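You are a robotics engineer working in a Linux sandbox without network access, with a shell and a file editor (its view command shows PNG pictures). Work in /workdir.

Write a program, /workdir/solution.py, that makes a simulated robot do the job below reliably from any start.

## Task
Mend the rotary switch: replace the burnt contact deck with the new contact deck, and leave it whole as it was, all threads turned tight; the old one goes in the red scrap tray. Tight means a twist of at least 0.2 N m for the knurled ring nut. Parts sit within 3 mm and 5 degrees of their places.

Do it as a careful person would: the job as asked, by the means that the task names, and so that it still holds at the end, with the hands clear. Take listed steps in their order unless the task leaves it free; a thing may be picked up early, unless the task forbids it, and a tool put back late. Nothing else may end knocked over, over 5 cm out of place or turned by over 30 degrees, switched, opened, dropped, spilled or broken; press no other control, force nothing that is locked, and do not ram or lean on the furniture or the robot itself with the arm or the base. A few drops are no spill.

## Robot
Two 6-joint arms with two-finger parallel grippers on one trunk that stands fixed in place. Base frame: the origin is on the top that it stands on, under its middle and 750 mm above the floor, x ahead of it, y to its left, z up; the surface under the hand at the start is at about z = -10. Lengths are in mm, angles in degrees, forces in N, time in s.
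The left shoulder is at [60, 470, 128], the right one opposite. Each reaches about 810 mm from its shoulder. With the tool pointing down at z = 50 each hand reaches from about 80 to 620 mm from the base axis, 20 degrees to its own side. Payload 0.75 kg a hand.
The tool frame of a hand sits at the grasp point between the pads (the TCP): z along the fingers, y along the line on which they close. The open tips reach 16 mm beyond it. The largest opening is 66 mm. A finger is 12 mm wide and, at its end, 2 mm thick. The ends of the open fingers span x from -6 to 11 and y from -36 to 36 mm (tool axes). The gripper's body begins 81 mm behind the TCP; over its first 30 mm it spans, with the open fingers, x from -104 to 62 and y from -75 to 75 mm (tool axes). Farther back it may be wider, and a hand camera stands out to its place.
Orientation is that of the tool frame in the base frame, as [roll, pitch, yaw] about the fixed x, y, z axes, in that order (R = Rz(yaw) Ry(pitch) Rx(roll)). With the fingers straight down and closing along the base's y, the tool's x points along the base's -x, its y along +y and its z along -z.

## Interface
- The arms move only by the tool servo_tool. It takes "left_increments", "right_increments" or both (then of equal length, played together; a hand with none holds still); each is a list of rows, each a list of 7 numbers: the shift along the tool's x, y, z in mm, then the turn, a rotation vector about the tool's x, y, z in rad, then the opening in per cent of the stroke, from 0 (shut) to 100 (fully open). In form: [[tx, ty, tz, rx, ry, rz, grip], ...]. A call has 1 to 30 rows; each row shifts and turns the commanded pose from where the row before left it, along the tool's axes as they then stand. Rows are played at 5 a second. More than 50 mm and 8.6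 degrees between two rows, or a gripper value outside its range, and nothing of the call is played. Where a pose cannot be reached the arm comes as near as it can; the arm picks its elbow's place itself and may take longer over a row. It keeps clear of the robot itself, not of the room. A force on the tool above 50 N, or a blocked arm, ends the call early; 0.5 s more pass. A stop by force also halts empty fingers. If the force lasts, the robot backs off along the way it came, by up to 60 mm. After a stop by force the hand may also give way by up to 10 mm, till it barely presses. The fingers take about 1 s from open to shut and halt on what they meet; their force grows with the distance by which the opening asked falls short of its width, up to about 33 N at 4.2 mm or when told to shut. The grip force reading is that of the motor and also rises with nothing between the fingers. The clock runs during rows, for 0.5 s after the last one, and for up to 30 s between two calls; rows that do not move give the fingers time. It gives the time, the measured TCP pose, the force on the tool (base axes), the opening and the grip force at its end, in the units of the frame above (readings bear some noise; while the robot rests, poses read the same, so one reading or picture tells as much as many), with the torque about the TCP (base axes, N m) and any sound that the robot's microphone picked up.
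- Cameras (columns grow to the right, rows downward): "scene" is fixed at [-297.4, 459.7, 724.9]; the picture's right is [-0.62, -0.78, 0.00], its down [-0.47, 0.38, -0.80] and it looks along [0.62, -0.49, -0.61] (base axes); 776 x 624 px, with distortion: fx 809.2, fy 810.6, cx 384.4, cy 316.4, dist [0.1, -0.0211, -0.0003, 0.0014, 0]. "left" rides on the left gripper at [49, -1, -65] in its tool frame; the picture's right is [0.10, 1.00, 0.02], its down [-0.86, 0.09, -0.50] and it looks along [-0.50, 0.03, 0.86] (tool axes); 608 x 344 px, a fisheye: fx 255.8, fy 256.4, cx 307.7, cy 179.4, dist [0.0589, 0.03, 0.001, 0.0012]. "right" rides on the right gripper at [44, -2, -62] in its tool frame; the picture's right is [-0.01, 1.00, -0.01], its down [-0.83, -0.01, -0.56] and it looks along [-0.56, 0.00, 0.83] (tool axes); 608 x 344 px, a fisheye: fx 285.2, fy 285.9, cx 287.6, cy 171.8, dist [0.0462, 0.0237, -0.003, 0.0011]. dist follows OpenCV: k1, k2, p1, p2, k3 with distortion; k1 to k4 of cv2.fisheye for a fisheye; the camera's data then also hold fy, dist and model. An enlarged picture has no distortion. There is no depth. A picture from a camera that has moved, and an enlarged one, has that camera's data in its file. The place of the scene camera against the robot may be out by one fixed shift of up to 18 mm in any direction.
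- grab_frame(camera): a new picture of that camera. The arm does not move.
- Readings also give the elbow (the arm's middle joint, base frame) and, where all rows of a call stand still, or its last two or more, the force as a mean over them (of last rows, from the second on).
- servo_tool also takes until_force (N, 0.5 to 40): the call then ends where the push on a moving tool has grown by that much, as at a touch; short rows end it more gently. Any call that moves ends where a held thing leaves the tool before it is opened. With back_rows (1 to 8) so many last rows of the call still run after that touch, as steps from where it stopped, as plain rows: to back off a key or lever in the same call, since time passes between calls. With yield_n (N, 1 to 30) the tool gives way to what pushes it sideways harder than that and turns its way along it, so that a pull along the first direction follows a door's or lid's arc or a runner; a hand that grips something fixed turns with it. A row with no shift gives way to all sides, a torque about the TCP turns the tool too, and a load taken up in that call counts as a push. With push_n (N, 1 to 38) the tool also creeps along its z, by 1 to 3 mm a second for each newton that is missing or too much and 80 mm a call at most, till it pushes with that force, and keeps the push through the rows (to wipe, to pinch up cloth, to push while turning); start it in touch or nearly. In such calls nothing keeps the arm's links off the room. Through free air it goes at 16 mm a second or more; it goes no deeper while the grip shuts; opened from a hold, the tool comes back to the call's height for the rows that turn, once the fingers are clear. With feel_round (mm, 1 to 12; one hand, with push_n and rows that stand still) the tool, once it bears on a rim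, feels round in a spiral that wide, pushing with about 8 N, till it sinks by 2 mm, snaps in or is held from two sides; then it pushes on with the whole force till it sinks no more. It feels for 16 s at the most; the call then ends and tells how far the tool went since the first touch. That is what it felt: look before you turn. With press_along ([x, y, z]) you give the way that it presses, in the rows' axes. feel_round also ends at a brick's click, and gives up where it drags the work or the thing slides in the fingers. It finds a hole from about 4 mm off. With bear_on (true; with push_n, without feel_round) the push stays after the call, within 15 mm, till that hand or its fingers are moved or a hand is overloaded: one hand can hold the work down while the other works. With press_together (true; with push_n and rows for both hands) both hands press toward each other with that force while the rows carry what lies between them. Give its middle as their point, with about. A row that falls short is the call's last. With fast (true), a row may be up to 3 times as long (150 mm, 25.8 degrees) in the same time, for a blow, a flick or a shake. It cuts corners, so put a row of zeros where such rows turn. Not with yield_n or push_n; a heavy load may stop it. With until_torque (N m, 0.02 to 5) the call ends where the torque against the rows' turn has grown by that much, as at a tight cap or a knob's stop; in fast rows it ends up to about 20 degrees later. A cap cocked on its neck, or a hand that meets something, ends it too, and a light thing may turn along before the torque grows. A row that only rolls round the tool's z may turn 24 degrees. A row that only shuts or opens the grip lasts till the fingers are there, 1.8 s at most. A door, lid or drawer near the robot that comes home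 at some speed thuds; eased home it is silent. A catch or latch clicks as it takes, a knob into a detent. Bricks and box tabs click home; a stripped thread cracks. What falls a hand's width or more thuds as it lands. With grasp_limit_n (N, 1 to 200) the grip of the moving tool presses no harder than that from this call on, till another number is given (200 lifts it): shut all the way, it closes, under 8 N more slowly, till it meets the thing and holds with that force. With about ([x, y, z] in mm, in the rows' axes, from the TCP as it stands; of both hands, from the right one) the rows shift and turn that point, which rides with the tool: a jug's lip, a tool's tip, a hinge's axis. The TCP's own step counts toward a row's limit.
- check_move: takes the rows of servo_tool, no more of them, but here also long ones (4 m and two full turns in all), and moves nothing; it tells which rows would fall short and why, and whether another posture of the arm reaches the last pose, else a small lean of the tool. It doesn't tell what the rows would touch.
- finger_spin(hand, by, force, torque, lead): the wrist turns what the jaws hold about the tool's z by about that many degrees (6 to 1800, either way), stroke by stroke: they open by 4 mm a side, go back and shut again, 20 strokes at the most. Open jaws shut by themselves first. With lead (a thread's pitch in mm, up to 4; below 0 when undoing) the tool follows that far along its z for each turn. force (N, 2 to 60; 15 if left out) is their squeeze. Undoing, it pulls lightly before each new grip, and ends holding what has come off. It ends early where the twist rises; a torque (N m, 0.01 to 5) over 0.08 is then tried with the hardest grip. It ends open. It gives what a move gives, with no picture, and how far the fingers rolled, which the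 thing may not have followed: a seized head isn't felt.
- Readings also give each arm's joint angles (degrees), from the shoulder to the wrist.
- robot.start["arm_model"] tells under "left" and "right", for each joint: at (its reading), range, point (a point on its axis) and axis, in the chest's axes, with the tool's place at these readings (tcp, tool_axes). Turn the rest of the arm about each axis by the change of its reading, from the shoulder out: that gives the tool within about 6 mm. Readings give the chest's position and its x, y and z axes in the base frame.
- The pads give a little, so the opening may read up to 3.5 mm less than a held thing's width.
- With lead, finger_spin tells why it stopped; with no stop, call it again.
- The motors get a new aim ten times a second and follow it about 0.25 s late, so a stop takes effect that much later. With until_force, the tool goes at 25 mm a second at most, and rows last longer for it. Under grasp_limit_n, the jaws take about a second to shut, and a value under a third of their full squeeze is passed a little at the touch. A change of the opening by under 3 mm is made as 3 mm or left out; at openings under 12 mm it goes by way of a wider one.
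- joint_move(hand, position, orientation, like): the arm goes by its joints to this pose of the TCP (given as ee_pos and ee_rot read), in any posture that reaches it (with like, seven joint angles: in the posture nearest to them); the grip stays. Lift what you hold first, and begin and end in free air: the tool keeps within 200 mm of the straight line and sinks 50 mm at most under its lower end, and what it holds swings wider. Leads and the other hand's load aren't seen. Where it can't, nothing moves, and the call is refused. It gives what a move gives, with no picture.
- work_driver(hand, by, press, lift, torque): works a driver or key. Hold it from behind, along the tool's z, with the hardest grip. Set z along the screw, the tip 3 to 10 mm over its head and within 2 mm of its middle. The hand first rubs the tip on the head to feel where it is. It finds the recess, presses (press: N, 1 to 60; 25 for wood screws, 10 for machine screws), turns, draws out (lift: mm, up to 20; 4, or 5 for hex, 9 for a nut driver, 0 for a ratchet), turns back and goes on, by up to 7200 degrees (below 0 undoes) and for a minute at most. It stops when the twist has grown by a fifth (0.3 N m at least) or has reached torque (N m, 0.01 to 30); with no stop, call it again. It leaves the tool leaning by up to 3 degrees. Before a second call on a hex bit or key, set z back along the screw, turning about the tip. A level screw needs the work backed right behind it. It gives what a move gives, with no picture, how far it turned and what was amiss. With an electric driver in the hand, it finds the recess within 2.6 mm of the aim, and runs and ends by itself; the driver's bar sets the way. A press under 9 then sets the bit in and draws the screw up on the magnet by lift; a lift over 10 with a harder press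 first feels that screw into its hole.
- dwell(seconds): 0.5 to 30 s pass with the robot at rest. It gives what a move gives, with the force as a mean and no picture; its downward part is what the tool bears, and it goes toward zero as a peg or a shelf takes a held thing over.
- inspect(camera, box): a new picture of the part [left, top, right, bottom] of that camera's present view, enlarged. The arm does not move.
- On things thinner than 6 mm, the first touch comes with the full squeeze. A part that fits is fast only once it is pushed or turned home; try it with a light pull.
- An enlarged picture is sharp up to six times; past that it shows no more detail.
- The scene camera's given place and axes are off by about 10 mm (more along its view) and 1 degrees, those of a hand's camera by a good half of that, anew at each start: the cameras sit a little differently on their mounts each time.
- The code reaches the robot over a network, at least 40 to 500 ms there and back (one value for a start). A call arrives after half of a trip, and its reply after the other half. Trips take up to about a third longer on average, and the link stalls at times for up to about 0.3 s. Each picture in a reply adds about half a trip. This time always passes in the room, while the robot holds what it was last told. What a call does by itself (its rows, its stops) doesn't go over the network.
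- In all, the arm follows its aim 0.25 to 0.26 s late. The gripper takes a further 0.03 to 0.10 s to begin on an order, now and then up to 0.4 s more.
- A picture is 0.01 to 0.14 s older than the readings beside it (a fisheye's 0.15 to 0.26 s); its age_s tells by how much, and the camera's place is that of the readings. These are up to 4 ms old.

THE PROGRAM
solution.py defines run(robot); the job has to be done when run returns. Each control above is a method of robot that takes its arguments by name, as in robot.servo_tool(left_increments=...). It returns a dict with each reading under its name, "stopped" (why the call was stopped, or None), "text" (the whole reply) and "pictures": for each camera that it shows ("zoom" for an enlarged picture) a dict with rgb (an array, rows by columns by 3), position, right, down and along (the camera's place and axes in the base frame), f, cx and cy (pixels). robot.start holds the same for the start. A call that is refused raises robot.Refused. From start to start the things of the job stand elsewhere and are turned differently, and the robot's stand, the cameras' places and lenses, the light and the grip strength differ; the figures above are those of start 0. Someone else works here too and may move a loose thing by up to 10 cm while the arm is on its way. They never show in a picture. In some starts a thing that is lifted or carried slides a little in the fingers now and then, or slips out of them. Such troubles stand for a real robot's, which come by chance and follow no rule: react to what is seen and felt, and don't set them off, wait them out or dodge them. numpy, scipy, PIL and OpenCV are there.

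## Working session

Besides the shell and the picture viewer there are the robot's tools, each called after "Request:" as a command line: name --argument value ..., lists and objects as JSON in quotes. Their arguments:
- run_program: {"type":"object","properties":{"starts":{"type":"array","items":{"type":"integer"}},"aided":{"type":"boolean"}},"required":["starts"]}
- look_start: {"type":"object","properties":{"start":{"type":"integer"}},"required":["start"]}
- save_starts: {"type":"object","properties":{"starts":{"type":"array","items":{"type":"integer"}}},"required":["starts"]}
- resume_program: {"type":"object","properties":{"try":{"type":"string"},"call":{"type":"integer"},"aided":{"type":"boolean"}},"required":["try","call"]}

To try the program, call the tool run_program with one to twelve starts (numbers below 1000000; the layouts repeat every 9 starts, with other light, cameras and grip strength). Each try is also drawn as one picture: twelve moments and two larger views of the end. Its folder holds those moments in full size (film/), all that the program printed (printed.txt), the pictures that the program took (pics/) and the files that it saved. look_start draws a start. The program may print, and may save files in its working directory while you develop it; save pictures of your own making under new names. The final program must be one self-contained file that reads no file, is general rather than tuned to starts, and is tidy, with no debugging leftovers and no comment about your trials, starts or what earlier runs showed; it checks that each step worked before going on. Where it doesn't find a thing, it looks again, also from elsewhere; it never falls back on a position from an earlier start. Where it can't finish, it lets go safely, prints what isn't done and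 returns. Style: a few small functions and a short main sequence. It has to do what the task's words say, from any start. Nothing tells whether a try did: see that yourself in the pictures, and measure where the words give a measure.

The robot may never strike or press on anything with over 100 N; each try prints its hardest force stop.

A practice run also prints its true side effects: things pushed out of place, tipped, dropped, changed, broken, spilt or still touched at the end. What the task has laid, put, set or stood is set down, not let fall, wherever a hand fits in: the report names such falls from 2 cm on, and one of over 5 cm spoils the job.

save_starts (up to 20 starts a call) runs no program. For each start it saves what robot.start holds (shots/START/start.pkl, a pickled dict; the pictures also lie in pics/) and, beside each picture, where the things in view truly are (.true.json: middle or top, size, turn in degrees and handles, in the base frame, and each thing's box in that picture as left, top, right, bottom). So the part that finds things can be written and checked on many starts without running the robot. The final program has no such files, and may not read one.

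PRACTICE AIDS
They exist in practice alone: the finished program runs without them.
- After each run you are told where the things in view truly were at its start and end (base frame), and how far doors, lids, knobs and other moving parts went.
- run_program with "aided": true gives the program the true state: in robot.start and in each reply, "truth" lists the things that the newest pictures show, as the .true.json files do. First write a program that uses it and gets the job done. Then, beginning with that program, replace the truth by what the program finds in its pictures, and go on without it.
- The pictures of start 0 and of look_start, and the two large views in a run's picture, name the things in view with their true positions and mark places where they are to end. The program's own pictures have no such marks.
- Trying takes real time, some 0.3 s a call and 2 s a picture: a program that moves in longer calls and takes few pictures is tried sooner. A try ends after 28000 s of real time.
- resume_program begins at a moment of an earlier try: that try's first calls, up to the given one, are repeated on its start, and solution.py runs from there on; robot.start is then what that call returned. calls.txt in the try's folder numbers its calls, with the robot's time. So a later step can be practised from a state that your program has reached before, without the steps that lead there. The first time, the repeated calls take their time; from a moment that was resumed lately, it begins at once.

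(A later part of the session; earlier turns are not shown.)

```bash
cd /workdir && ls && wc -l src/*.py
```

```text
data
old
pics
runs
shots
solution.py
src
start0
tools
   65 src/a_geometry.py
  210 src/b_vision.py
  105 src/c_parts.py
   55 src/d_search.py
   39 src/devtools.py
  244 src/e_arm.py
  133 src/f_bench.py
  198 src/g_finding.py
  185 src/h_handling.py
  234 src/i_job.py
 1468 total
```

```bash
cd /workdir && cat src/a_geometry.py src/devtools.py src/b_vision.py src/c_parts.py
```

```text
from collections import namedtuple

import cv2
import numpy as np
from scipy.spatial.transform import Rotation

norm = np.linalg.norm


class Trouble(Exception):
    """A step could not be done."""


class Setback(Trouble):
    """A step went wrong in a way that calls for looking again and another try."""


from devtools import log, keep, trace  # DEV


# ---------------------------------------------------------------- poses

def pose(position=(0, 0, 0), turn=(0, 0, 0)):
    """4x4 pose from a position and a rotation matrix or a rotation vector in degrees."""
    T = np.eye(4)
    T[:3, 3] = position
    T[:3, :3] = turn if np.ndim(turn) == 2 else cv2.Rodrigues(np.radians(turn))[0]
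    return T


def shift(x=0.0, y=0.0, z=0.0):
    return pose((x, y, z))


def spin(degrees):
    return pose(turn=(0, 0, degrees))


def inv(T):
    return pose(-T[:3, :3].T @ T[:3, 3], T[:3, :3].T)


def twist(T):
    """Pose as [x, y, z, rx, ry, rz] in mm and degrees."""
    return np.r_[T[:3, 3], Rotation.from_matrix(T[:3, :3]).as_rotvec(degrees=True)]


def untwist(v):
    return pose(v[:3], v[3:])


def apply(T, points):
    return np.asarray(points, float) @ T[:3, :3].T + T[:3, 3]


def yaw_of(T):
    return np.degrees(np.arctan2(T[1, 0], T[0, 0]))


def tilt_of(T):
    return np.degrees(np.arccos(np.clip(T[2, 2], -1, 1)))


def wrap(degrees, period=360):
    return (degrees + period / 2) % period - period / 2
import pickle, numpy as np
np.set_printoptions(precision=2,suppress=True,linewidth=250)
STATE=dict(n=0,t=0,bench=None)
import os
OUT=open('log.txt','a',buffering=1) if os.path.exists('solution.py') and os.getcwd()!='/workdir' else None
def log(*w): print(*[round(float(x),2) if isinstance(x,(float,np.floating)) else x for x in w],file=OUT)
def keep(arm,data):
    b=STATE['bench']; meta={k:v for k,v in data.items() if k!='rgb'}
    d=dict(meta=meta,tool=arm.tool,mount=arm.mount,reading=arm.reading,width=arm.width,backdrop=arm.view.backdrop,side=arm.side,load=arm.load and arm.load.name,grip=getattr(arm,'grip',None))
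    if b is not None: d.update(S=b.switch,s=b.scale,stack=[p.name for p in b.stack],places={p.name:p.place for p in b.things})
    pickle.dump(d,open(f"{STATE['n']:04d}.pkl",'wb'))
class Log:
    def __init__(s,r): s.r=r; s.start=r.start; s.Refused=r.Refused
    def __getattr__(s,name):
        if name.startswith('__'): raise AttributeError(name)
        def call(**k):
            r=getattr(s.r,name)(**k); STATE['n']+=1; n=STATE['n']
            if name=='servo_tool':
                a='right' if 'right_increments' in k else 'left'
                extra=[l for l in r['text'].split('\n') if not l.startswith(('left_','right_','left joints','right joints','chest','time')) and 'so far' not in l[:40]]
                log(f"      #{n} {a[0]} t{r['time']} n{len(k[a+'_increments'])}",r[a+'_ee_pos'],r[a+'_ee_rot'],'F',r[a+'_force'],'M',r[a+'_wrist_torque'],'w',r[a+'_grip_width'],*extra)
            elif name in('inspect','grab_frame'):
                log(f'      #{n} picture',*[f"{t['name'].split()[-1][:4] if 'burnt' not in t['name'] else 'burnt'}{t['centre']}{t['yaw']}/{t.get('tilt')}" for t in r.get('truth',[]) if isinstance(t,dict) and 'centre' in t and 'leaf' not in t['name']])
            return r
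        return call
import sys
def trace(arm,poses,stopped):
    f=sys._getframe(2)
    with open('trace.bin','ab') as o: pickle.dump(dict(n=STATE['n'],side=arm.side,poses=np.array(poses),reading=arm.reading,joints=arm.joints,force=arm.force,stopped=stopped,load=arm.load and arm.load.name,by=f.f_code.co_name,by2=f.f_back.f_code.co_name,by3=f.f_back.f_back.f_code.co_name,width=arm.width),o)

def save(bench):
    robots=[a.robot for a in bench.arms]
    for a in bench.arms: a.robot=None; a.view.soft=a.view.soft[:1,:1]
    pickle.dump(bench,open(f"state_{STATE['n']}.bin",'wb'))
    for a,r in zip(bench.arms,robots): a.robot=r
def restore(robot,run,n):
    bench=pickle.load(open(f'/workdir/runs/{run}/state_{n}.bin','rb')); robot=Log(robot); STATE.update(n=n,bench=bench)
    for a in bench.arms: a.robot=robot
    return bench
from a_geometry import *


# ---------------------------------------------------------------- pictures and shape fitting

class Picture:
    """A picture with its camera's lens and place, the table's colour in it, and the fingers that cover part of it."""

    def __init__(self, data, place=None, backdrop=None, fingers=()):
        self.soft = cv2.GaussianBlur(np.asarray(data["rgb"], np.float32), (0, 0), 0.8)
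        self.size = np.array(self.soft.shape[1::-1])
        self.focal = np.array([data["f"], data.get("fy", data["f"])], float)
        self.centre = np.array([data["cx"], data["cy"]], float)
        self.lens, self.dist = data.get("model"), data.get("dist")
        axes = Rotation.from_matrix(np.transpose([data["right"], data["down"], data["along"]])).as_matrix()
        self.place = pose(data["position"], axes) if place is None else place
        self.backdrop, self.fingers = backdrop, fingers

    def bend(self, r):
        k = self.dist
        if self.lens == "fisheye":
            t = np.arctan(r)
            return t * (1 + k[0] * t ** 2 + k[1] * t ** 4 + k[2] * t ** 6 + k[3] * t ** 8)
        return r if k is None else r * (1 + k[0] * np.minimum(r, 1.2) ** 2 + k[1] * np.minimum(r, 1.2) ** 4)

    def project(self, points):
        points = apply(inv(self.place), points)
        flat = points[..., :2] / np.maximum(points[..., 2:], 2.0)
        r = norm(flat, axis=-1, keepdims=True) + 1e-9
        return flat * self.bend(r) / r * self.focal + self.centre

    def ray(self, pixel):
        flat = (pixel - self.centre) / self.focal
        r, radii = norm(flat) + 1e-9, np.tan(np.linspace(0, 1.45, 2000))
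        way = np.r_[flat * np.interp(r, self.bend(radii), radii) / r, 1]
        return self.place[:3, :3] @ way / norm(way)

    def shows(self, pixels):
        return ((pixels > 4) & (pixels < self.size - 5)).all(axis=-1)

    def sample(self, pixels):
        x, y = np.moveaxis(pixels.astype(np.float32), -1, 0)
        return cv2.remap(self.soft, x.copy(), y.copy(), cv2.INTER_LINEAR, borderMode=cv2.BORDER_REPLICATE)


class Shape:
    """Convex solids (lower ring, upper ring, colour), listed from the bottom up; NaN is the colour of bright metal."""

    def __init__(self, solids):
        corners, edges, self.faces, colours = [], [], [], []
        for lower, upper, colour in solids:
            n, first, top = len(upper), len(corners), len(self.faces)
            flat = np.allclose(lower, upper)
            corners += [*upper, *lower]
            self.faces.append(np.arange(first, first + n))
            if not flat:
                self.faces.append(np.arange(first + n, first + 2 * n)[::-1])
            for i in range(n):
                a, b, side = first + i, first + (i + 1) % n, top + 2 + i
                edges.append((a, b, top, top if flat else side, 0))
                if not flat:
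                    self.faces.append(np.array([a, a + n, b + n, b]))
                    edges += [(a + n, b + n, top + 1, side, 0), (a, a + n, side, top + 2 + (i - 1) % n, n > 12)]
            colours += [colour] * (len(self.faces) - top)
        self.corners, self.edges = np.array(corners, float), np.array(edges)
        spread = self.corners[[[f[0], f[len(f) // 3], f[2 * len(f) // 3]] for f in self.faces]]
        normals = np.cross(spread[:, 1] - spread[:, 0], spread[:, 2] - spread[:, 0])
        self.normals, self.anchors = normals / (norm(normals, axis=1, keepdims=True) + 1e-12), spread[:, 0]
        self.colours = np.array(colours, float)
        self.middle = (self.corners.min(axis=0) + self.corners.max(axis=0)) / 2
        self.radius = norm((self.corners - self.middle)[:, :2], axis=1).max()

    def outline(self):
        """Points every few mm along all edges."""
        points = np.concatenate([np.linspace(a, b, int(norm(b - a) / 4) + 2) for a, b in self.corners[self.edges[:, :2]]])
        return points[np.unique(points // 4, axis=0, return_index=True)[1]]

    def grounded(self, T):
        """The pose T, raised or lowered until the shape touches the table."""
        return shift(z=-apply(T, self.corners)[:, 2].min()) @ T

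    def facing(self, picture, T):
        """The faces that are turned to the camera, from the back to the front."""
        eye = apply(inv(T), picture.place[:3, 3])
        return np.flatnonzero(((eye - self.anchors) * self.normals).sum(axis=1) > 0)[::1 if eye[2] > self.middle[2] else -1]

    def shaded(self, T):
        return self.colours * (0.68 + 0.32 * np.abs(self.normals @ T[2, :3]))[:, None]


def draw(picture, scene, zoom=1.0):
    """Paint (shape, pose) pairs in order: a face number per pixel, each face's colour, each shape's first number."""
    numbers = np.zeros(np.round(picture.size[::-1] * zoom).astype(int), np.int32)
    palette, firsts = [picture.backdrop[None]], [1]
    for shape, T in [*scene, *picture.fingers]:
        pixels = (picture.project(apply(T, shape.corners)) + 0.5) * zoom - 0.5
        pixels = np.round(np.clip(pixels, -2e4, 2e4) * 16).astype(np.int32)
        for face in shape.facing(picture, T):
            cv2.fillConvexPoly(numbers, pixels[shape.faces[face]], int(firsts[-1] + face), shift=4)
        palette.append(shape.shaded(T))
        firsts.append(firsts[-1] + len(shape.faces))
    return numbers, np.concatenate(palette).astype(np.float32), firsts


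def edge_points(shape, edges, along):
    return shape.corners[edges[:, 0]] * (1 - along) + shape.corners[edges[:, 1]] * along


def visible_edges(picture, shape, T, below=(), above=(), spacing=4.0):
    """Points on the edges that should show: their edge, place along it, pixel, normal and colour step."""
    numbers, palette, firsts = draw(picture, [*below, (shape, T), *above])
    first, end = firsts[len(below):len(below) + 2]
    sides = np.isin(shape.edges[:, 2:4], shape.facing(picture, T)).sum(axis=1)
    edges = shape.edges[(sides == 1) | ((sides == 2) & (shape.edges[:, 4] == 0))]
    corners = picture.project(apply(T, shape.corners))
    run = corners[edges[:, 1]] - corners[edges[:, 0]]
    marks = np.floor(np.cumsum(np.minimum(norm(run, axis=1), 600) / spacing)).astype(int)
    counts = np.diff(marks, prepend=0)
    owner = np.repeat(np.arange(len(edges)), counts)
    along = ((np.arange(len(owner)) - (marks - counts)[owner] + 0.5) / counts[owner])[:, None]
    edges, run = edges[owner], run[owner]
    pixels = picture.project(apply(T, edge_points(shape, edges, along)))
    normals = run[:, ::-1] * (1, -1) / (norm(run, axis=1, keepdims=True) + 1e-9)

    def look_up(image, where):
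        x, y = np.clip(np.round(where), 0, picture.size - 1).astype(int).T
        return image[y, x]

    ahead, behind = look_up(numbers, pixels + 2 * normals), look_up(numbers, pixels - 2 * normals)
    step = palette[ahead] - palette[behind]
    own = ((edges[:, 2:4] + first == ahead[:, None]) | (edges[:, 2:4] + first == behind[:, None])).any(axis=1)
    covered = look_up(cv2.dilate((numbers >= end).astype(np.uint8), np.ones((11, 11))), pixels) > 0
    keep = own & picture.shows(pixels) & ~covered & (ahead != behind) & ~(norm(step, axis=1) < 22)
    return edges[keep], along[keep], pixels[keep], normals[keep], step[keep]


def seek_steps(picture, pixels, normals, steps, reach):
    """How far along each normal the expected colour step lies, and how clearly (0 to 1) it shows."""
    offsets = np.arange(-reach - 2, reach + 3.0)
    line = pixels[:, None] + offsets[:, None] * normals[:, None]
    tangent = (normals[:, ::-1] * (1, -1))[:, None]
    profile = sum(picture.sample(line + k * tangent) for k in (-1.3, 0, 1.3)) / 3
    slope = profile[:, 2:] - profile[:, :-2]
    size = norm(steps, axis=1)
    match = (slope * steps[:, None]).sum(axis=2) / size[:, None]
    match *= np.abs(match) / (norm(slope, axis=2) + 1e-6)
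    match, size = np.where(np.isnan(match), norm(slope, axis=2), match), np.nan_to_num(size, nan=120)
    left, mid, right = match[:, :-2], match[:, 1:-1], match[:, 2:]
    clear = np.clip(mid / (0.2 * size[:, None] + 6), 0, 1.5) * ((mid >= left) & (mid > right) & (mid > 5))
    best = np.argmax(clear * np.exp(-0.7 * (offsets[2:-2] / reach) ** 2), axis=1)
    left, mid, right, clear = (a[np.arange(len(best)), best] for a in (left, mid, right, clear))
    fine = np.clip(0.5 * (left - right) / np.minimum(left - 2 * mid + right, -1e-6), -0.5, 0.5)
    return offsets[2:-2][best] + fine, np.minimum(clear, 1)


def fit(picture, shape, T, doubt, below=(), above=(), reaches=(12, 7, 4, 3)):
    """Refine a shape's pose T (doubt in mm and degrees); gives the share of its edges found, and the pose."""
    start, total, share = T, np.zeros(6), 0.0
    stiffness = np.diag(1 / np.square(doubt))
    for reach in reaches:
        edges, along, pixels, normals, steps = visible_edges(picture, shape, T, below, above)
        if len(edges) < 20:
            return 0.0, T
        offset, clear = seek_steps(picture, pixels, normals, steps, reach)
        points = edge_points(shape, edges, along)

        def misfit(v):
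            return ((picture.project(apply(start @ untwist(v), points)) - pixels) * normals).sum(axis=1) - offset

        slopes = (np.array([misfit(total + 0.01 * axis) for axis in np.eye(6)]) - misfit(total)).T / 0.01
        for width in np.geomspace(reach, max(reach / 5, 0.6), 6):
            error = misfit(total)
            weighted = slopes.T * (0.3 * clear / (1 + (error / width) ** 2) ** 2 / max(width, 1) ** 2)
            total -= np.linalg.solve(weighted @ slopes + stiffness, weighted @ error + stiffness @ total)
        T = start @ untwist(total)
        share = np.mean((np.abs(misfit(total)) < 1.3) & (clear > 0.3))
    return share, T


def slide(picture, shape, T, reach, below=()):
    """Slide the drawn shape over the picture, level and up to reach mm; gives the best match and its pose."""
    middle, eye = apply(T, shape.middle), picture.place[:3, 3]
    span = np.ptp(picture.project(apply(T, shape.corners)), axis=0).max()
    zoom = 1 / np.clip(np.round(span / 60), 1, 6)
    numbers, palette, firsts = draw(picture, [*below, (shape, T)], zoom)
    first, end = firsts[len(below):len(below) + 2]
    mask = cv2.dilate(((numbers >= first) & (numbers < end)).astype(np.uint8), np.ones((7, 7))) & (numbers < end)
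    x, y, w, h = cv2.boundingRect(mask)
    if mask.sum() < 60:
        return -1.0, T
    pad = int(reach / norm(middle - eye) * picture.focal[0] * zoom * 1.2) + 1
    small = cv2.resize(picture.soft, numbers.shape[::-1], interpolation=cv2.INTER_AREA) - palette[0]
    area = np.pad(small, ((pad, pad), (pad, pad), (0, 0)))[y:y + h + 2 * pad, x:x + w + 2 * pad]
    mask = mask[y:y + h, x:x + w].astype(np.float32)
    pattern = cv2.GaussianBlur(np.nan_to_num(palette, nan=150)[numbers[y:y + h, x:x + w]], (0, 0), 0.8)
    pattern = (pattern - pattern[mask > 0].mean(axis=0)) * mask[..., None]

    def sums(image, kernel):
        return cv2.matchTemplate(np.ascontiguousarray(image), kernel, cv2.TM_CCORR)

    spread = sums((area ** 2).sum(axis=2), mask) - sum(sums(area[..., c], mask) ** 2 for c in range(3)) / mask.sum()
    match = sums(area, pattern) / np.sqrt(np.maximum(spread, 0) + 100 * mask.sum()) / (norm(pattern) + 1e-6)
    _, peak, _, where = cv2.minMaxLoc(match)
    ray = picture.ray(picture.project(middle) + (np.array(where) - pad) / zoom)
    return peak, pose(eye + ray * (middle - eye)[2] / min(ray[2], -0.1) - middle) @ T


def best(tries):
    """Of (score, pose) pairs, the one that scores highest."""
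    return max(tries, key=lambda pair: pair[0], default=(0.0, None))
from b_vision import *


# ---------------------------------------------------------------- the parts, in mm for a 54 mm scale plate
# A part's origin is under its middle; y runs the way the knob points, and the guide pins stand at -y.

GREY, BLACK, BEIGE, YELLOW, LABEL = (150, 152, 160), (25, 25, 27), (200, 195, 160), (225, 190, 30), (235, 220, 100)
RED, WHITE, COPPER, SLATE = (190, 45, 45), (225, 225, 225), (215, 135, 85), (85, 80, 70)
BROWN, SOOT, OCHRE, METAL = (80, 58, 44), (42, 42, 44), (130, 100, 20), (np.nan,) * 3
PINS = ((-15.87, -15.87), (15.87, -15.87))
SLAB_RESTS = ((90, 0, 0), (-90, 0, 0), (0, 90, 0), (0, -90, 0), (180, 0, 0))
KNOB_RESTS = ((-44, 0, 0), (48, 0, 0), (0, 106, 0), (0, -106, 0), (180, 0, 0))
NUT_RESTS = ((90, 0, 0),)


def rect(x0, x1, y0, y1):
    x0, x1 = sorted((x0, x1))
    return np.array([(x0, y0), (x1, y0), (x1, y1), (x0, y1)], float)


def block(x, y):
    return rect(-x, x, -y, y)


def disc(radius, middle=(0, 0), n=32):
    angles = np.arange(n) * 2 * np.pi / n
    return np.c_[np.cos(angles), np.sin(angles)] * radius * (1 + (np.pi / n) ** 2 / 3) + middle


def mirrored(*half):
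    return np.r_[half, np.array(half)[::-1] * (-1, 1)]


def prism(outline, z0, z1, colour, top=None):
    level = np.ones(len(outline))
    return np.c_[outline, z0 * level], np.c_[outline if top is None else top, z1 * level], colour


def paint(outline, z, colour):
    return prism(outline, z, z, colour)


def underside(outline, colour):
    return paint(outline[::-1], 0, colour)


def holes(colour):
    """The holes for the spindle and the guide pins, seen from below."""
    return [underside(disc(6.22), colour), *(underside(disc(2.45, pin, 16), colour) for pin in PINS)]


def body_solids():
    return [prism(block(60.67, 46.69), 0, 5.91, GREY), paint(rect(-32.72, 32.72, -43.95, -26.84), 7.62, LABEL),
            prism(block(37.31, 23.36), 8.2, 9.82, BLACK), prism(block(22.3, 22.3), 9.82, 19.04, BLACK),
            prism(block(22.28, 22.28), 19.04, 48.63, BEIGE)]


def burnt_solids():
    return [*holes(BLACK), prism(block(22.28, 22.28), 0, 14.8, BROWN), paint(rect(-20.5, 20.5, -11.6, 15.2), 15, SOOT),
            paint(disc(6.22), 15, (10, 10, 10)), *(paint(disc(2.45, pin, 16), 14.8, BLACK) for pin in PINS)]


def deck_solids():
    solids = [*holes(SLATE), prism(block(22.28, 22.28), 0, 14.4, BEIGE),
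              paint(mirrored((19.03, -11.6), (20.53, -10.1), (20.53, 13.7), (19.03, 15.2)), 15, SLATE),
              paint(disc(9.43), 15, WHITE), paint(disc(6.22), 15, SLATE)]
    for k in (-1, 1):
        solids += [paint(rect(k * 9.81, k * 20.55, y, y + 5), 15, COPPER) for y in (-9.39, 7.15)]
        solids.append(paint(rect(k * 10.18, k * 13.46, -8.57, 11.24), 15, WHITE))
    return solids + [paint(disc(2.45, pin, 16), 14.4, SLATE) for pin in PINS]


def plate_solids():
    return [*holes(OCHRE), prism(block(27, 27), 0, 7.89, YELLOW), paint(disc(6.22), 7.89, OCHRE),
            *(paint(disc(2.41, pin, 16), 7.89, OCHRE) for pin in PINS)]


def nut_solids():
    return [underside(disc(13.45), METAL), underside(disc(6.6), SOOT), paint(disc(13.45), 10.6, METAL), paint(disc(6.6), 10.6, SOOT)]


def knob_solids():
    return [underside(disc(3, n=16), BLACK), prism(disc(10.14), 0, 12.5, RED),
            prism(mirrored((3.6, -21.3), (6.22, -18.64), (6.22, 13.29), (1.67, 22.97)), 12.5, 25.96, RED),
            paint(rect(-1.11, 1.11, -2.97, 21.68), 26.65, WHITE)]


def tray_solids():
    return [prism(block(63, 48), 0, 23, RED)]


def post_solids():
    return [prism(disc(radius, n=8), 0, top, GREY) for radius, top in ((52, 75), (29, 120), (19, 300))]


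def finger_shape(width, z0=-45.0, z1=16.0):
    """Both fingers between two depths, in the tool's frame."""
    tip = np.array([(-2.6, -0.08), (7.6, -0.08), (7.6, 1.28), (-2.6, 1.28)])
    flare = (np.array([(-17.5, 4.13), (21.3, 4.13), (15.5, 20.1), (-17.5, 20.1)]) - tip) / 41
    near, far = (tip + flare * (16 - z) + (0, width / 2) for z in (z0, z1))
    return Shape([prism((near * (1, k))[::k], z0, z1, (30, 30, 32), (far * (1, k))[::k]) for k in (1, -1)])


def placed(solids, T):
    return [(apply(T, lower), apply(T, upper), colour) for lower, upper, colour in solids]
```

```bash
cd /workdir && cat src/d_search.py src/e_arm.py
```

```text
from c_parts import *


# ---------------------------------------------------------------- searching the table

CELL = 4.0
GRID = np.stack(np.meshgrid(np.arange(-60, 620, CELL), np.arange(-520, 521, CELL), 0.0, indexing="ij"), axis=-1)[:, :, 0]


def cells(points):
    """The index into GRID of the cells under these points."""
    return tuple(np.clip(np.round((points - GRID[0, 0])[..., :2] / CELL), 0, np.array(GRID.shape[:2]) - 1).astype(int).T)


def distances(mask):
    """How far each cell of a mask lies inside it, in mm."""
    return np.minimum(cv2.distanceTransform(mask.astype(np.uint8), cv2.DIST_L2, 5), 1000) * CELL


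def bare_table(picture):
    """The cells of GRID in which the picture shows the bare table. Notes the table's colour in the picture."""
    pixels = picture.project(GRID)
    colours = picture.sample(pixels)
    light = np.log(colours + 8).mean(axis=-1)
    hue = np.log(colours + 8) - light[..., None]
    near = picture.shows(pixels) & (light > 3.8) & (np.abs(GRID).max(axis=-1) < 330)
    bare = picture.shows(pixels) & (norm(hue - np.median(hue[near], axis=0), axis=-1) < 0.11)
    bare &= np.abs(light - np.median(light[near])) < 0.5
    picture.backdrop = np.median(colours[bare], axis=0)
    return bare


def blobs(bare, radius, count=10):
    """Spots where something of about this radius covers the table."""
    inner, outer = (cv2.GaussianBlur(bare.astype(np.float32), (0, 0), k * radius / CELL) for k in (0.4, 1.0))
    strength = outer - inner
    peaks = (strength == cv2.dilate(strength, np.ones((9, 9)))) & (strength > 0.05)
    return GRID[peaks][np.argsort(-strength[peaks])[:count]]


def match_near(picture, shape, guesses, reach, below=(), tilt=1.0):
    """Slide and fit a shape from each guessed pose; gives the best score, up to 1, and its pose."""
    def refine(T):
        axes = np.abs(T[:3, :3].T)
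        share, T = fit(picture, shape, slide(picture, shape, T, 8)[1], np.r_[axes @ (10, 10, 4), axes @ (tilt, tilt, 15)], below)
        return (share + slide(picture, shape, T, 1, below)[0]) / 2, T

    slid = sorted((slide(picture, shape, T, reach) for T in guesses), key=lambda pair: -pair[0])
    return best(refine(T) for _, T in slid[:8])


def hunt(picture, shape):
    """Search the whole picture for a shape that stands on the table."""
    spots = blobs(bare_table(picture), shape.radius)
    return match_near(picture, shape, [pose(spot) @ spin(yaw) for spot in spots for yaw in range(0, 360, 20)], shape.radius)
from d_search import *


# ---------------------------------------------------------------- one arm

DOWN = pose(turn=(0, 180, 0))
TIP = shift(2, 0, 16)  # between the ends of the fingers
GAPE = 14.0  # by how much the fingers open round a part
MOVING_JOINTS = [0, 1, 3, 4, 5, 6]
DRAG = np.array([0.15, 1.0, 0.5, 0.12, 0.25, 0.2])  # degrees by which friction holds a joint back
STRETCH = 595.0  # farthest that the wrist is sent from the shoulder
# The hand behind its fingers, as boxes that run back from a front face: x from, x to, half their width in y, z of the front.
HAND = np.array([(-20, 20, 62, -45), (-27, 27, 75, -81), (25, 66, 14, -55), (-112, -27, 23, -108)])
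HAND_CORNERS = np.array([(x, k * y, z - back) for *xs, y, z in HAND for x in xs for k in (-1, 1) for back in (0, 50, 130)])


def hanging(position, yaw=0.0, lean=0.0):
    """The tool with its fingers down, leant about the line on which they close."""
    return shift(*position) @ spin(yaw) @ DOWN @ pose(turn=(0, lean, 0))


def heading(T):
    """The yaw of the hanging tool that closes along the same line as the tool at T."""
    return np.degrees(np.arctan2(-T[0, 1], T[1, 1]))


def intrusion(points, opening):
    """How deep these points, given in the tool's frame, reach into the hand or the room that it needs."""
    x, y, z = points.T
    flare = np.clip(16 - z, 0, 45)
    fingers = (-6 - 0.36 * flare, 11 + 0.33 * flare, opening / 2 + 3 + 0.46 * flare, 16)
    boxes = (fingers, *(HAND + (-7, 7, 7, 7)))
    return max(np.min([x - x0, x1 - x, half - np.abs(y), front - z], axis=0).max() for x0, x1, half, front in boxes)


class Arm:
    """An arm, with what is known of its friction and of how its readings and its camera's mount are off."""

    def __init__(self, robot, side):
        self.robot, self.side = robot, side
        model, chest = robot.start["arm_model"][side], np.array(robot.start["chest position"])
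        self.zero = np.array(model["at"])[MOVING_JOINTS]
        self.pivots = np.array(model["point"])[MOVING_JOINTS] + chest
        self.axes = np.array(model["axis"])[MOVING_JOINTS]
        self.rest = pose(model["tcp"] + chest, Rotation.from_matrix(np.transpose(model["tool_axes"])).as_matrix())
        self.shoulder, self.wrist = self.pivots[1], apply(inv(self.rest), self.pivots[4])
        self.links = norm(np.diff(self.pivots[[1, 2, 4]], axis=0), axis=1)
        self.sign = np.sign(self.shoulder[1])
        self.note(robot.start)
        self.command, self.opening = self.reading, 100.0
        self.load, self.grip, self.span = None, None, 0.0
        self.view = Picture(robot.start["pictures"][side])
        self.mount = inv(self.reading) @ self.view.place
        self.skew, self.offset = np.eye(3), np.array([0, 0, 6.0])
        self.friction = {1: [7.0], -1: [7.0]}
        self.lead = np.c_[np.zeros(6), DRAG]  # for each joint, its sag and its drag
        self.lead_doubt = np.tile(np.diag([0.15, 0.01]), (6, 1, 1))

    def note(self, reply):
        def value(name):
            return np.array(reply[f"{self.side}_{name}"], float)

        self.reading = pose(value("ee_pos"), Rotation.from_euler("xyz", value("ee_rot"), degrees=True).as_matrix())
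        self.joints, self.width = value("joint angles")[MOVING_JOINTS], float(value("grip_width"))
        self.force, self.torque = value("force"), -value("wrist_torque") @ self.reading[:3, 2]
        return reply

    @property
    def tool(self):
        """Where the tool truly is."""
        return pose(self.reading[:3, 3] + self.offset, self.skew @ self.reading[:3, :3])

    def anchor(self, seen, true):
        """Take in that a thing which the hand sees at one pose truly stands at another."""
        tool = true @ inv(seen) @ self.tool
        self.offset, self.skew = tool[:3, 3] - self.reading[:3, 3], tool[:3, :3] @ self.reading[:3, :3].T

    def as_read(self, T):
        return pose(T[:3, 3] - self.offset, self.skew.T @ T[:3, :3])

    def forward(self, joints):
        T = np.eye(4)
        for pivot, axis, angle in zip(self.pivots, self.axes, joints - self.zero):
            T = T @ pose(pivot, axis * angle) @ pose(-pivot)
        return T @ self.rest

    def jacobian(self):
        """The tool's twist for one degree of each joint."""
        back = inv(self.forward(self.joints))
        return np.array([twist(back @ self.forward(self.joints + 0.01 * j)) for j in np.eye(6)]).T / 0.01

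    def bearing(self, T):
        x, y, _ = apply(T, self.wrist) - self.shoulder
        return np.degrees(np.arctan2(y, x))

    def roll_at(self, T):
        """The turn of the last joint, anticlockwise from above, with the tool hanging at T."""
        return wrap(heading(T) - self.bearing(T))

    def contortion(self, T):
        """By how many mm and degrees the pose T lies outside the arm's easy range; under 1 within it."""
        (upper, fore), way = self.links, apply(T, self.wrist) - self.shoulder
        dip = np.arccos(min(1, (way @ way + fore ** 2 - upper ** 2) / (2 * norm(way) * fore))) - np.arcsin(way[2] / norm(way))
        x, y, z = (spin(self.bearing(T)) @ pose(turn=(0, 90 + np.degrees(dip), 0)))[:3, 2] @ T[:3, :3]
        bend, plain = np.degrees(np.arccos(z)), self.roll_at(T)
        roll = max(abs(plain), abs(plain + wrap(np.degrees(np.arctan2(-y, -x)) - plain)))
        lifted = self.as_read(T @ shift(z=-50))
        excess = (norm(self.in_reach(lifted) - lifted), 250 - norm(way[:2]), roll - 165, bend - 116, 0.9 * tilt_of(T @ DOWN) - bend)
        return np.maximum(excess, 0).sum() + roll / 200

    def in_reach(self, T, stretch=STRETCH):
        """T, drawn level towards the shoulder if it lies too far from it."""
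        x, y, z = apply(T, self.wrist) - self.shoulder
        excess = max(0, 1 - np.sqrt(stretch ** 2 - z ** 2) / np.hypot(x, y))
        return shift(-excess * x, -excess * y) @ T

    def line(self, start, goal, stride):
        """Poses up to the goal, at most stride mm apart, turning the way that the last joint allows."""
        turn = self.roll_at(goal) + self.bearing(goal) - self.roll_at(start) - self.bearing(start)
        way, lean = goal[:3, 3] - start[:3, 3], twist(inv(spin(turn) @ start) @ goal)[3:]
        count = int(max(norm(way) / stride, (abs(turn) + norm(lean)) / 8)) + 1
        return [pose(start[:3, 3] + k * way, (spin(k * turn) @ start @ pose(turn=k * lean))[:3, :3])
                for k in np.arange(1, count + 1) / count]

    def row(self, T):
        """The row that takes the command to T, in the finest steps that the robot takes."""
        step = twist(inv(self.command) @ self.in_reach(T, STRETCH + 7))
        way, turn = step[:3].round(1), step[3:].round(2)
        self.command = self.command @ pose(way, turn)
        self.lead_doubt += np.diag([0.1, 0.0005]) * (norm(way) + 1) / 300
        return [*way.tolist(), *np.radians(turn).tolist(), self.opening]

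    def play(self, poses, **until):
        """Command these poses, one row each; False where the stop that was asked for ends them."""
        for first in range(0, len(poses), 30):
            rows = [self.row(T) for T in poses[first:first + 30]]
            reply = self.note(self.robot.servo_tool(**{f"{self.side}_increments": rows}, **until))
            trace(self, poses[first:first + 30], reply["stopped"])  # DEV
            if reply["stopped"] or "out of reach" in reply["text"]:
                self.command = self.reading
                if until and "asked" in str(reply["stopped"]):
                    return False
                raise Setback(reply["stopped"] or "a pose is out of reach")
            if self.load and not self.spans(self.span):
                raise Setback(f"the {self.load.name} has slipped from the fingers")
        return True

    def go(self, T, stride=25.0):
        """A long move through free air."""
        self.play(self.line(self.command, self.in_reach(self.as_read(T)), stride))

    def glide(self, T, stride=8.0, free=True):
        """A short straight move, each joint led by its sag and friction; what a free move misses corrects these."""
        goal, J, before = self.in_reach(self.as_read(T)), self.jacobian(), self.reading
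        turns = np.linalg.solve(J, twist(inv(before) @ goal))
        ways = np.c_[np.ones(6), np.sign(turns) * (np.abs(turns) > 0.2 * DRAG)]
        lead = untwist(J @ (self.lead * ways).sum(axis=1))
        self.play(self.line(self.command, before @ lead, 25) + self.line(before @ lead, goal @ lead, stride))
        miss, ending = (np.linalg.solve(self.jacobian(), twist(inv(T) @ goal)) for T in (self.reading, before))
        steady = np.abs(ending - turns) < 0.8 * np.abs(turns) + 0.05
        telling = free & steady & ((np.abs(turns - miss) > 0.1 * DRAG) | (np.abs(miss) > 0.3 * DRAG))
        spread = (self.lead_doubt * ways[:, None]).sum(axis=2)
        gain = spread * (telling / ((spread * ways).sum(axis=1) + 0.03))[:, None]
        self.lead = np.clip(self.lead + gain * miss[:, None], (-2.5, 0), 2.5)
        self.lead_doubt += np.diag([0.005, 0]) - gain[:, :, None] * spread[:, None]
        log('     glide', turns, 'miss', twist(inv(self.reading) @ goal), miss, 'lead', self.lead.T.ravel())

    def reach(self, T, within=1.0):
        """Glide to T, and again while the tool is farther off than within mm."""
        for _ in range(5):
            if norm(twist(inv(self.tool) @ T) * (1, 1, 0.7, 0.6, 0.6, 0.6)) < within:
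                return
            self.glide(T)

    def creep(self, height, force):
        """Go straight down or up to a height in small steps; False where more than force N holds the tool back."""
        way, J = np.sign(height - self.tool[2, 3]), self.jacobian()
        turns = np.linalg.solve(J, np.r_[self.reading[2, :3] * way, 0, 0, 0])
        lead = self.lead[:, 0] + self.lead[:, 1] * np.sign(turns) * (np.abs(turns) > 0.15 * np.abs(turns).max())
        self.play(self.line(self.command, self.reading @ untwist(J @ lead), 4))
        while way * (height - self.tool[2, 3]) > 0:
            before = self.tool[2, 3]
            self.play([shift(z=2 * way) @ self.command])
            moved, push = way * (self.tool[2, 3] - before), -way * self.force[2]
            log('     creep', self.tool[:3, 3], self.force, np.median(self.friction[way][-15:]))
            if push > min(np.median(self.friction[way][-15:]) + force + 4 * (moved > 0.6), 40):
                return False
            if moved > 1.4:
                self.friction[way].append(push)
        return True

    def rise(self, mm):
        self.play(self.line(self.command, shift(z=mm) @ self.command, 6))

    def wiggle(self):
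        """Rock the hand a little about its wrist, so that a hole which bears on a rim slips over it."""
        wrist = pose(self.wrist)
        leans = [(*spin(60 * i)[:2, 0] * min(1, (i + 1) / 6), 1.5 * np.sin(1.7 * i)) for i in range(13)]
        self.play([self.command @ wrist @ pose(turn=lean) @ inv(wrist) for lean in leans] + [self.command])

    def roll(self, degrees, stride=23.0, **until):
        """Turn the last joint alone, anticlockwise from above."""
        count = int(abs(degrees) / stride) + 1
        return self.play([self.command @ spin(-degrees * (i + 1) / count) for i in range(count)], **until)

    def open_to(self, mm):
        self.opening = float(np.clip(mm / 0.66, 0, 100))
        self.play([self.command])

    def spans(self, mm):
        """Whether the fingers stand as far apart as they do on a thing of this width."""
        return abs(self.width - mm + 1) < 4

    def look(self, wide=False):
        """A picture from the hand at rest: the whole view, or its middle enlarged."""
        self.note(self.robot.dwell(seconds=0.5))
        if wide:
            data = self.robot.grab_frame(camera=self.side)["pictures"][self.side]
        else:
            middle = int(self.view.project(apply(self.view.place @ inv(self.mount), (0, 0, 30)))[0])
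            half = int(self.view.size[1]) // 2
            data = self.robot.inspect(camera=self.side, box=[middle - half, 0, middle + half, half * 3 // 2])["pictures"]["zoom"]
        keep(self, data)  # DEV
        held = [(self.load.shape, self.tool @ self.grip)] if self.load else []
        return Picture(data, self.tool @ self.mount, self.view.backdrop, [(finger_shape(self.width), self.tool), *held])

    def calibrate(self):
        """Learn the table's colour, and where the camera sits on the hand from how it sees the fingers."""
        self.view = self.look(wide=True)
        bare_table(self.view)
        self.open_to(36)
        picture, tips, knuckles = self.look(), finger_shape(self.width, -14), finger_shape(self.width, -45, -14)
        fits = []
        for depth in range(-15, 16, 5):
            T = pose(picture.place[:3, 2] * depth) @ self.tool
            picture.fingers = [(knuckles, T)]
            _, T = slide(picture, tips, T, 15)
            for reaches in ((16, 10), (6, 4, 3)):
                picture.fingers = [(knuckles, T)]
                share, T = fit(picture, tips, T, (10, 10, 10, 0.003, 0.003, 0.003), reaches=reaches)
            fits.append((share, T))
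        log('mount', best(fits)[0], (inv(best(fits)[1]) @ picture.place - self.mount)[:3, 3])
        self.mount = inv(best(fits)[1]) @ picture.place
        self.open_to(66)
```

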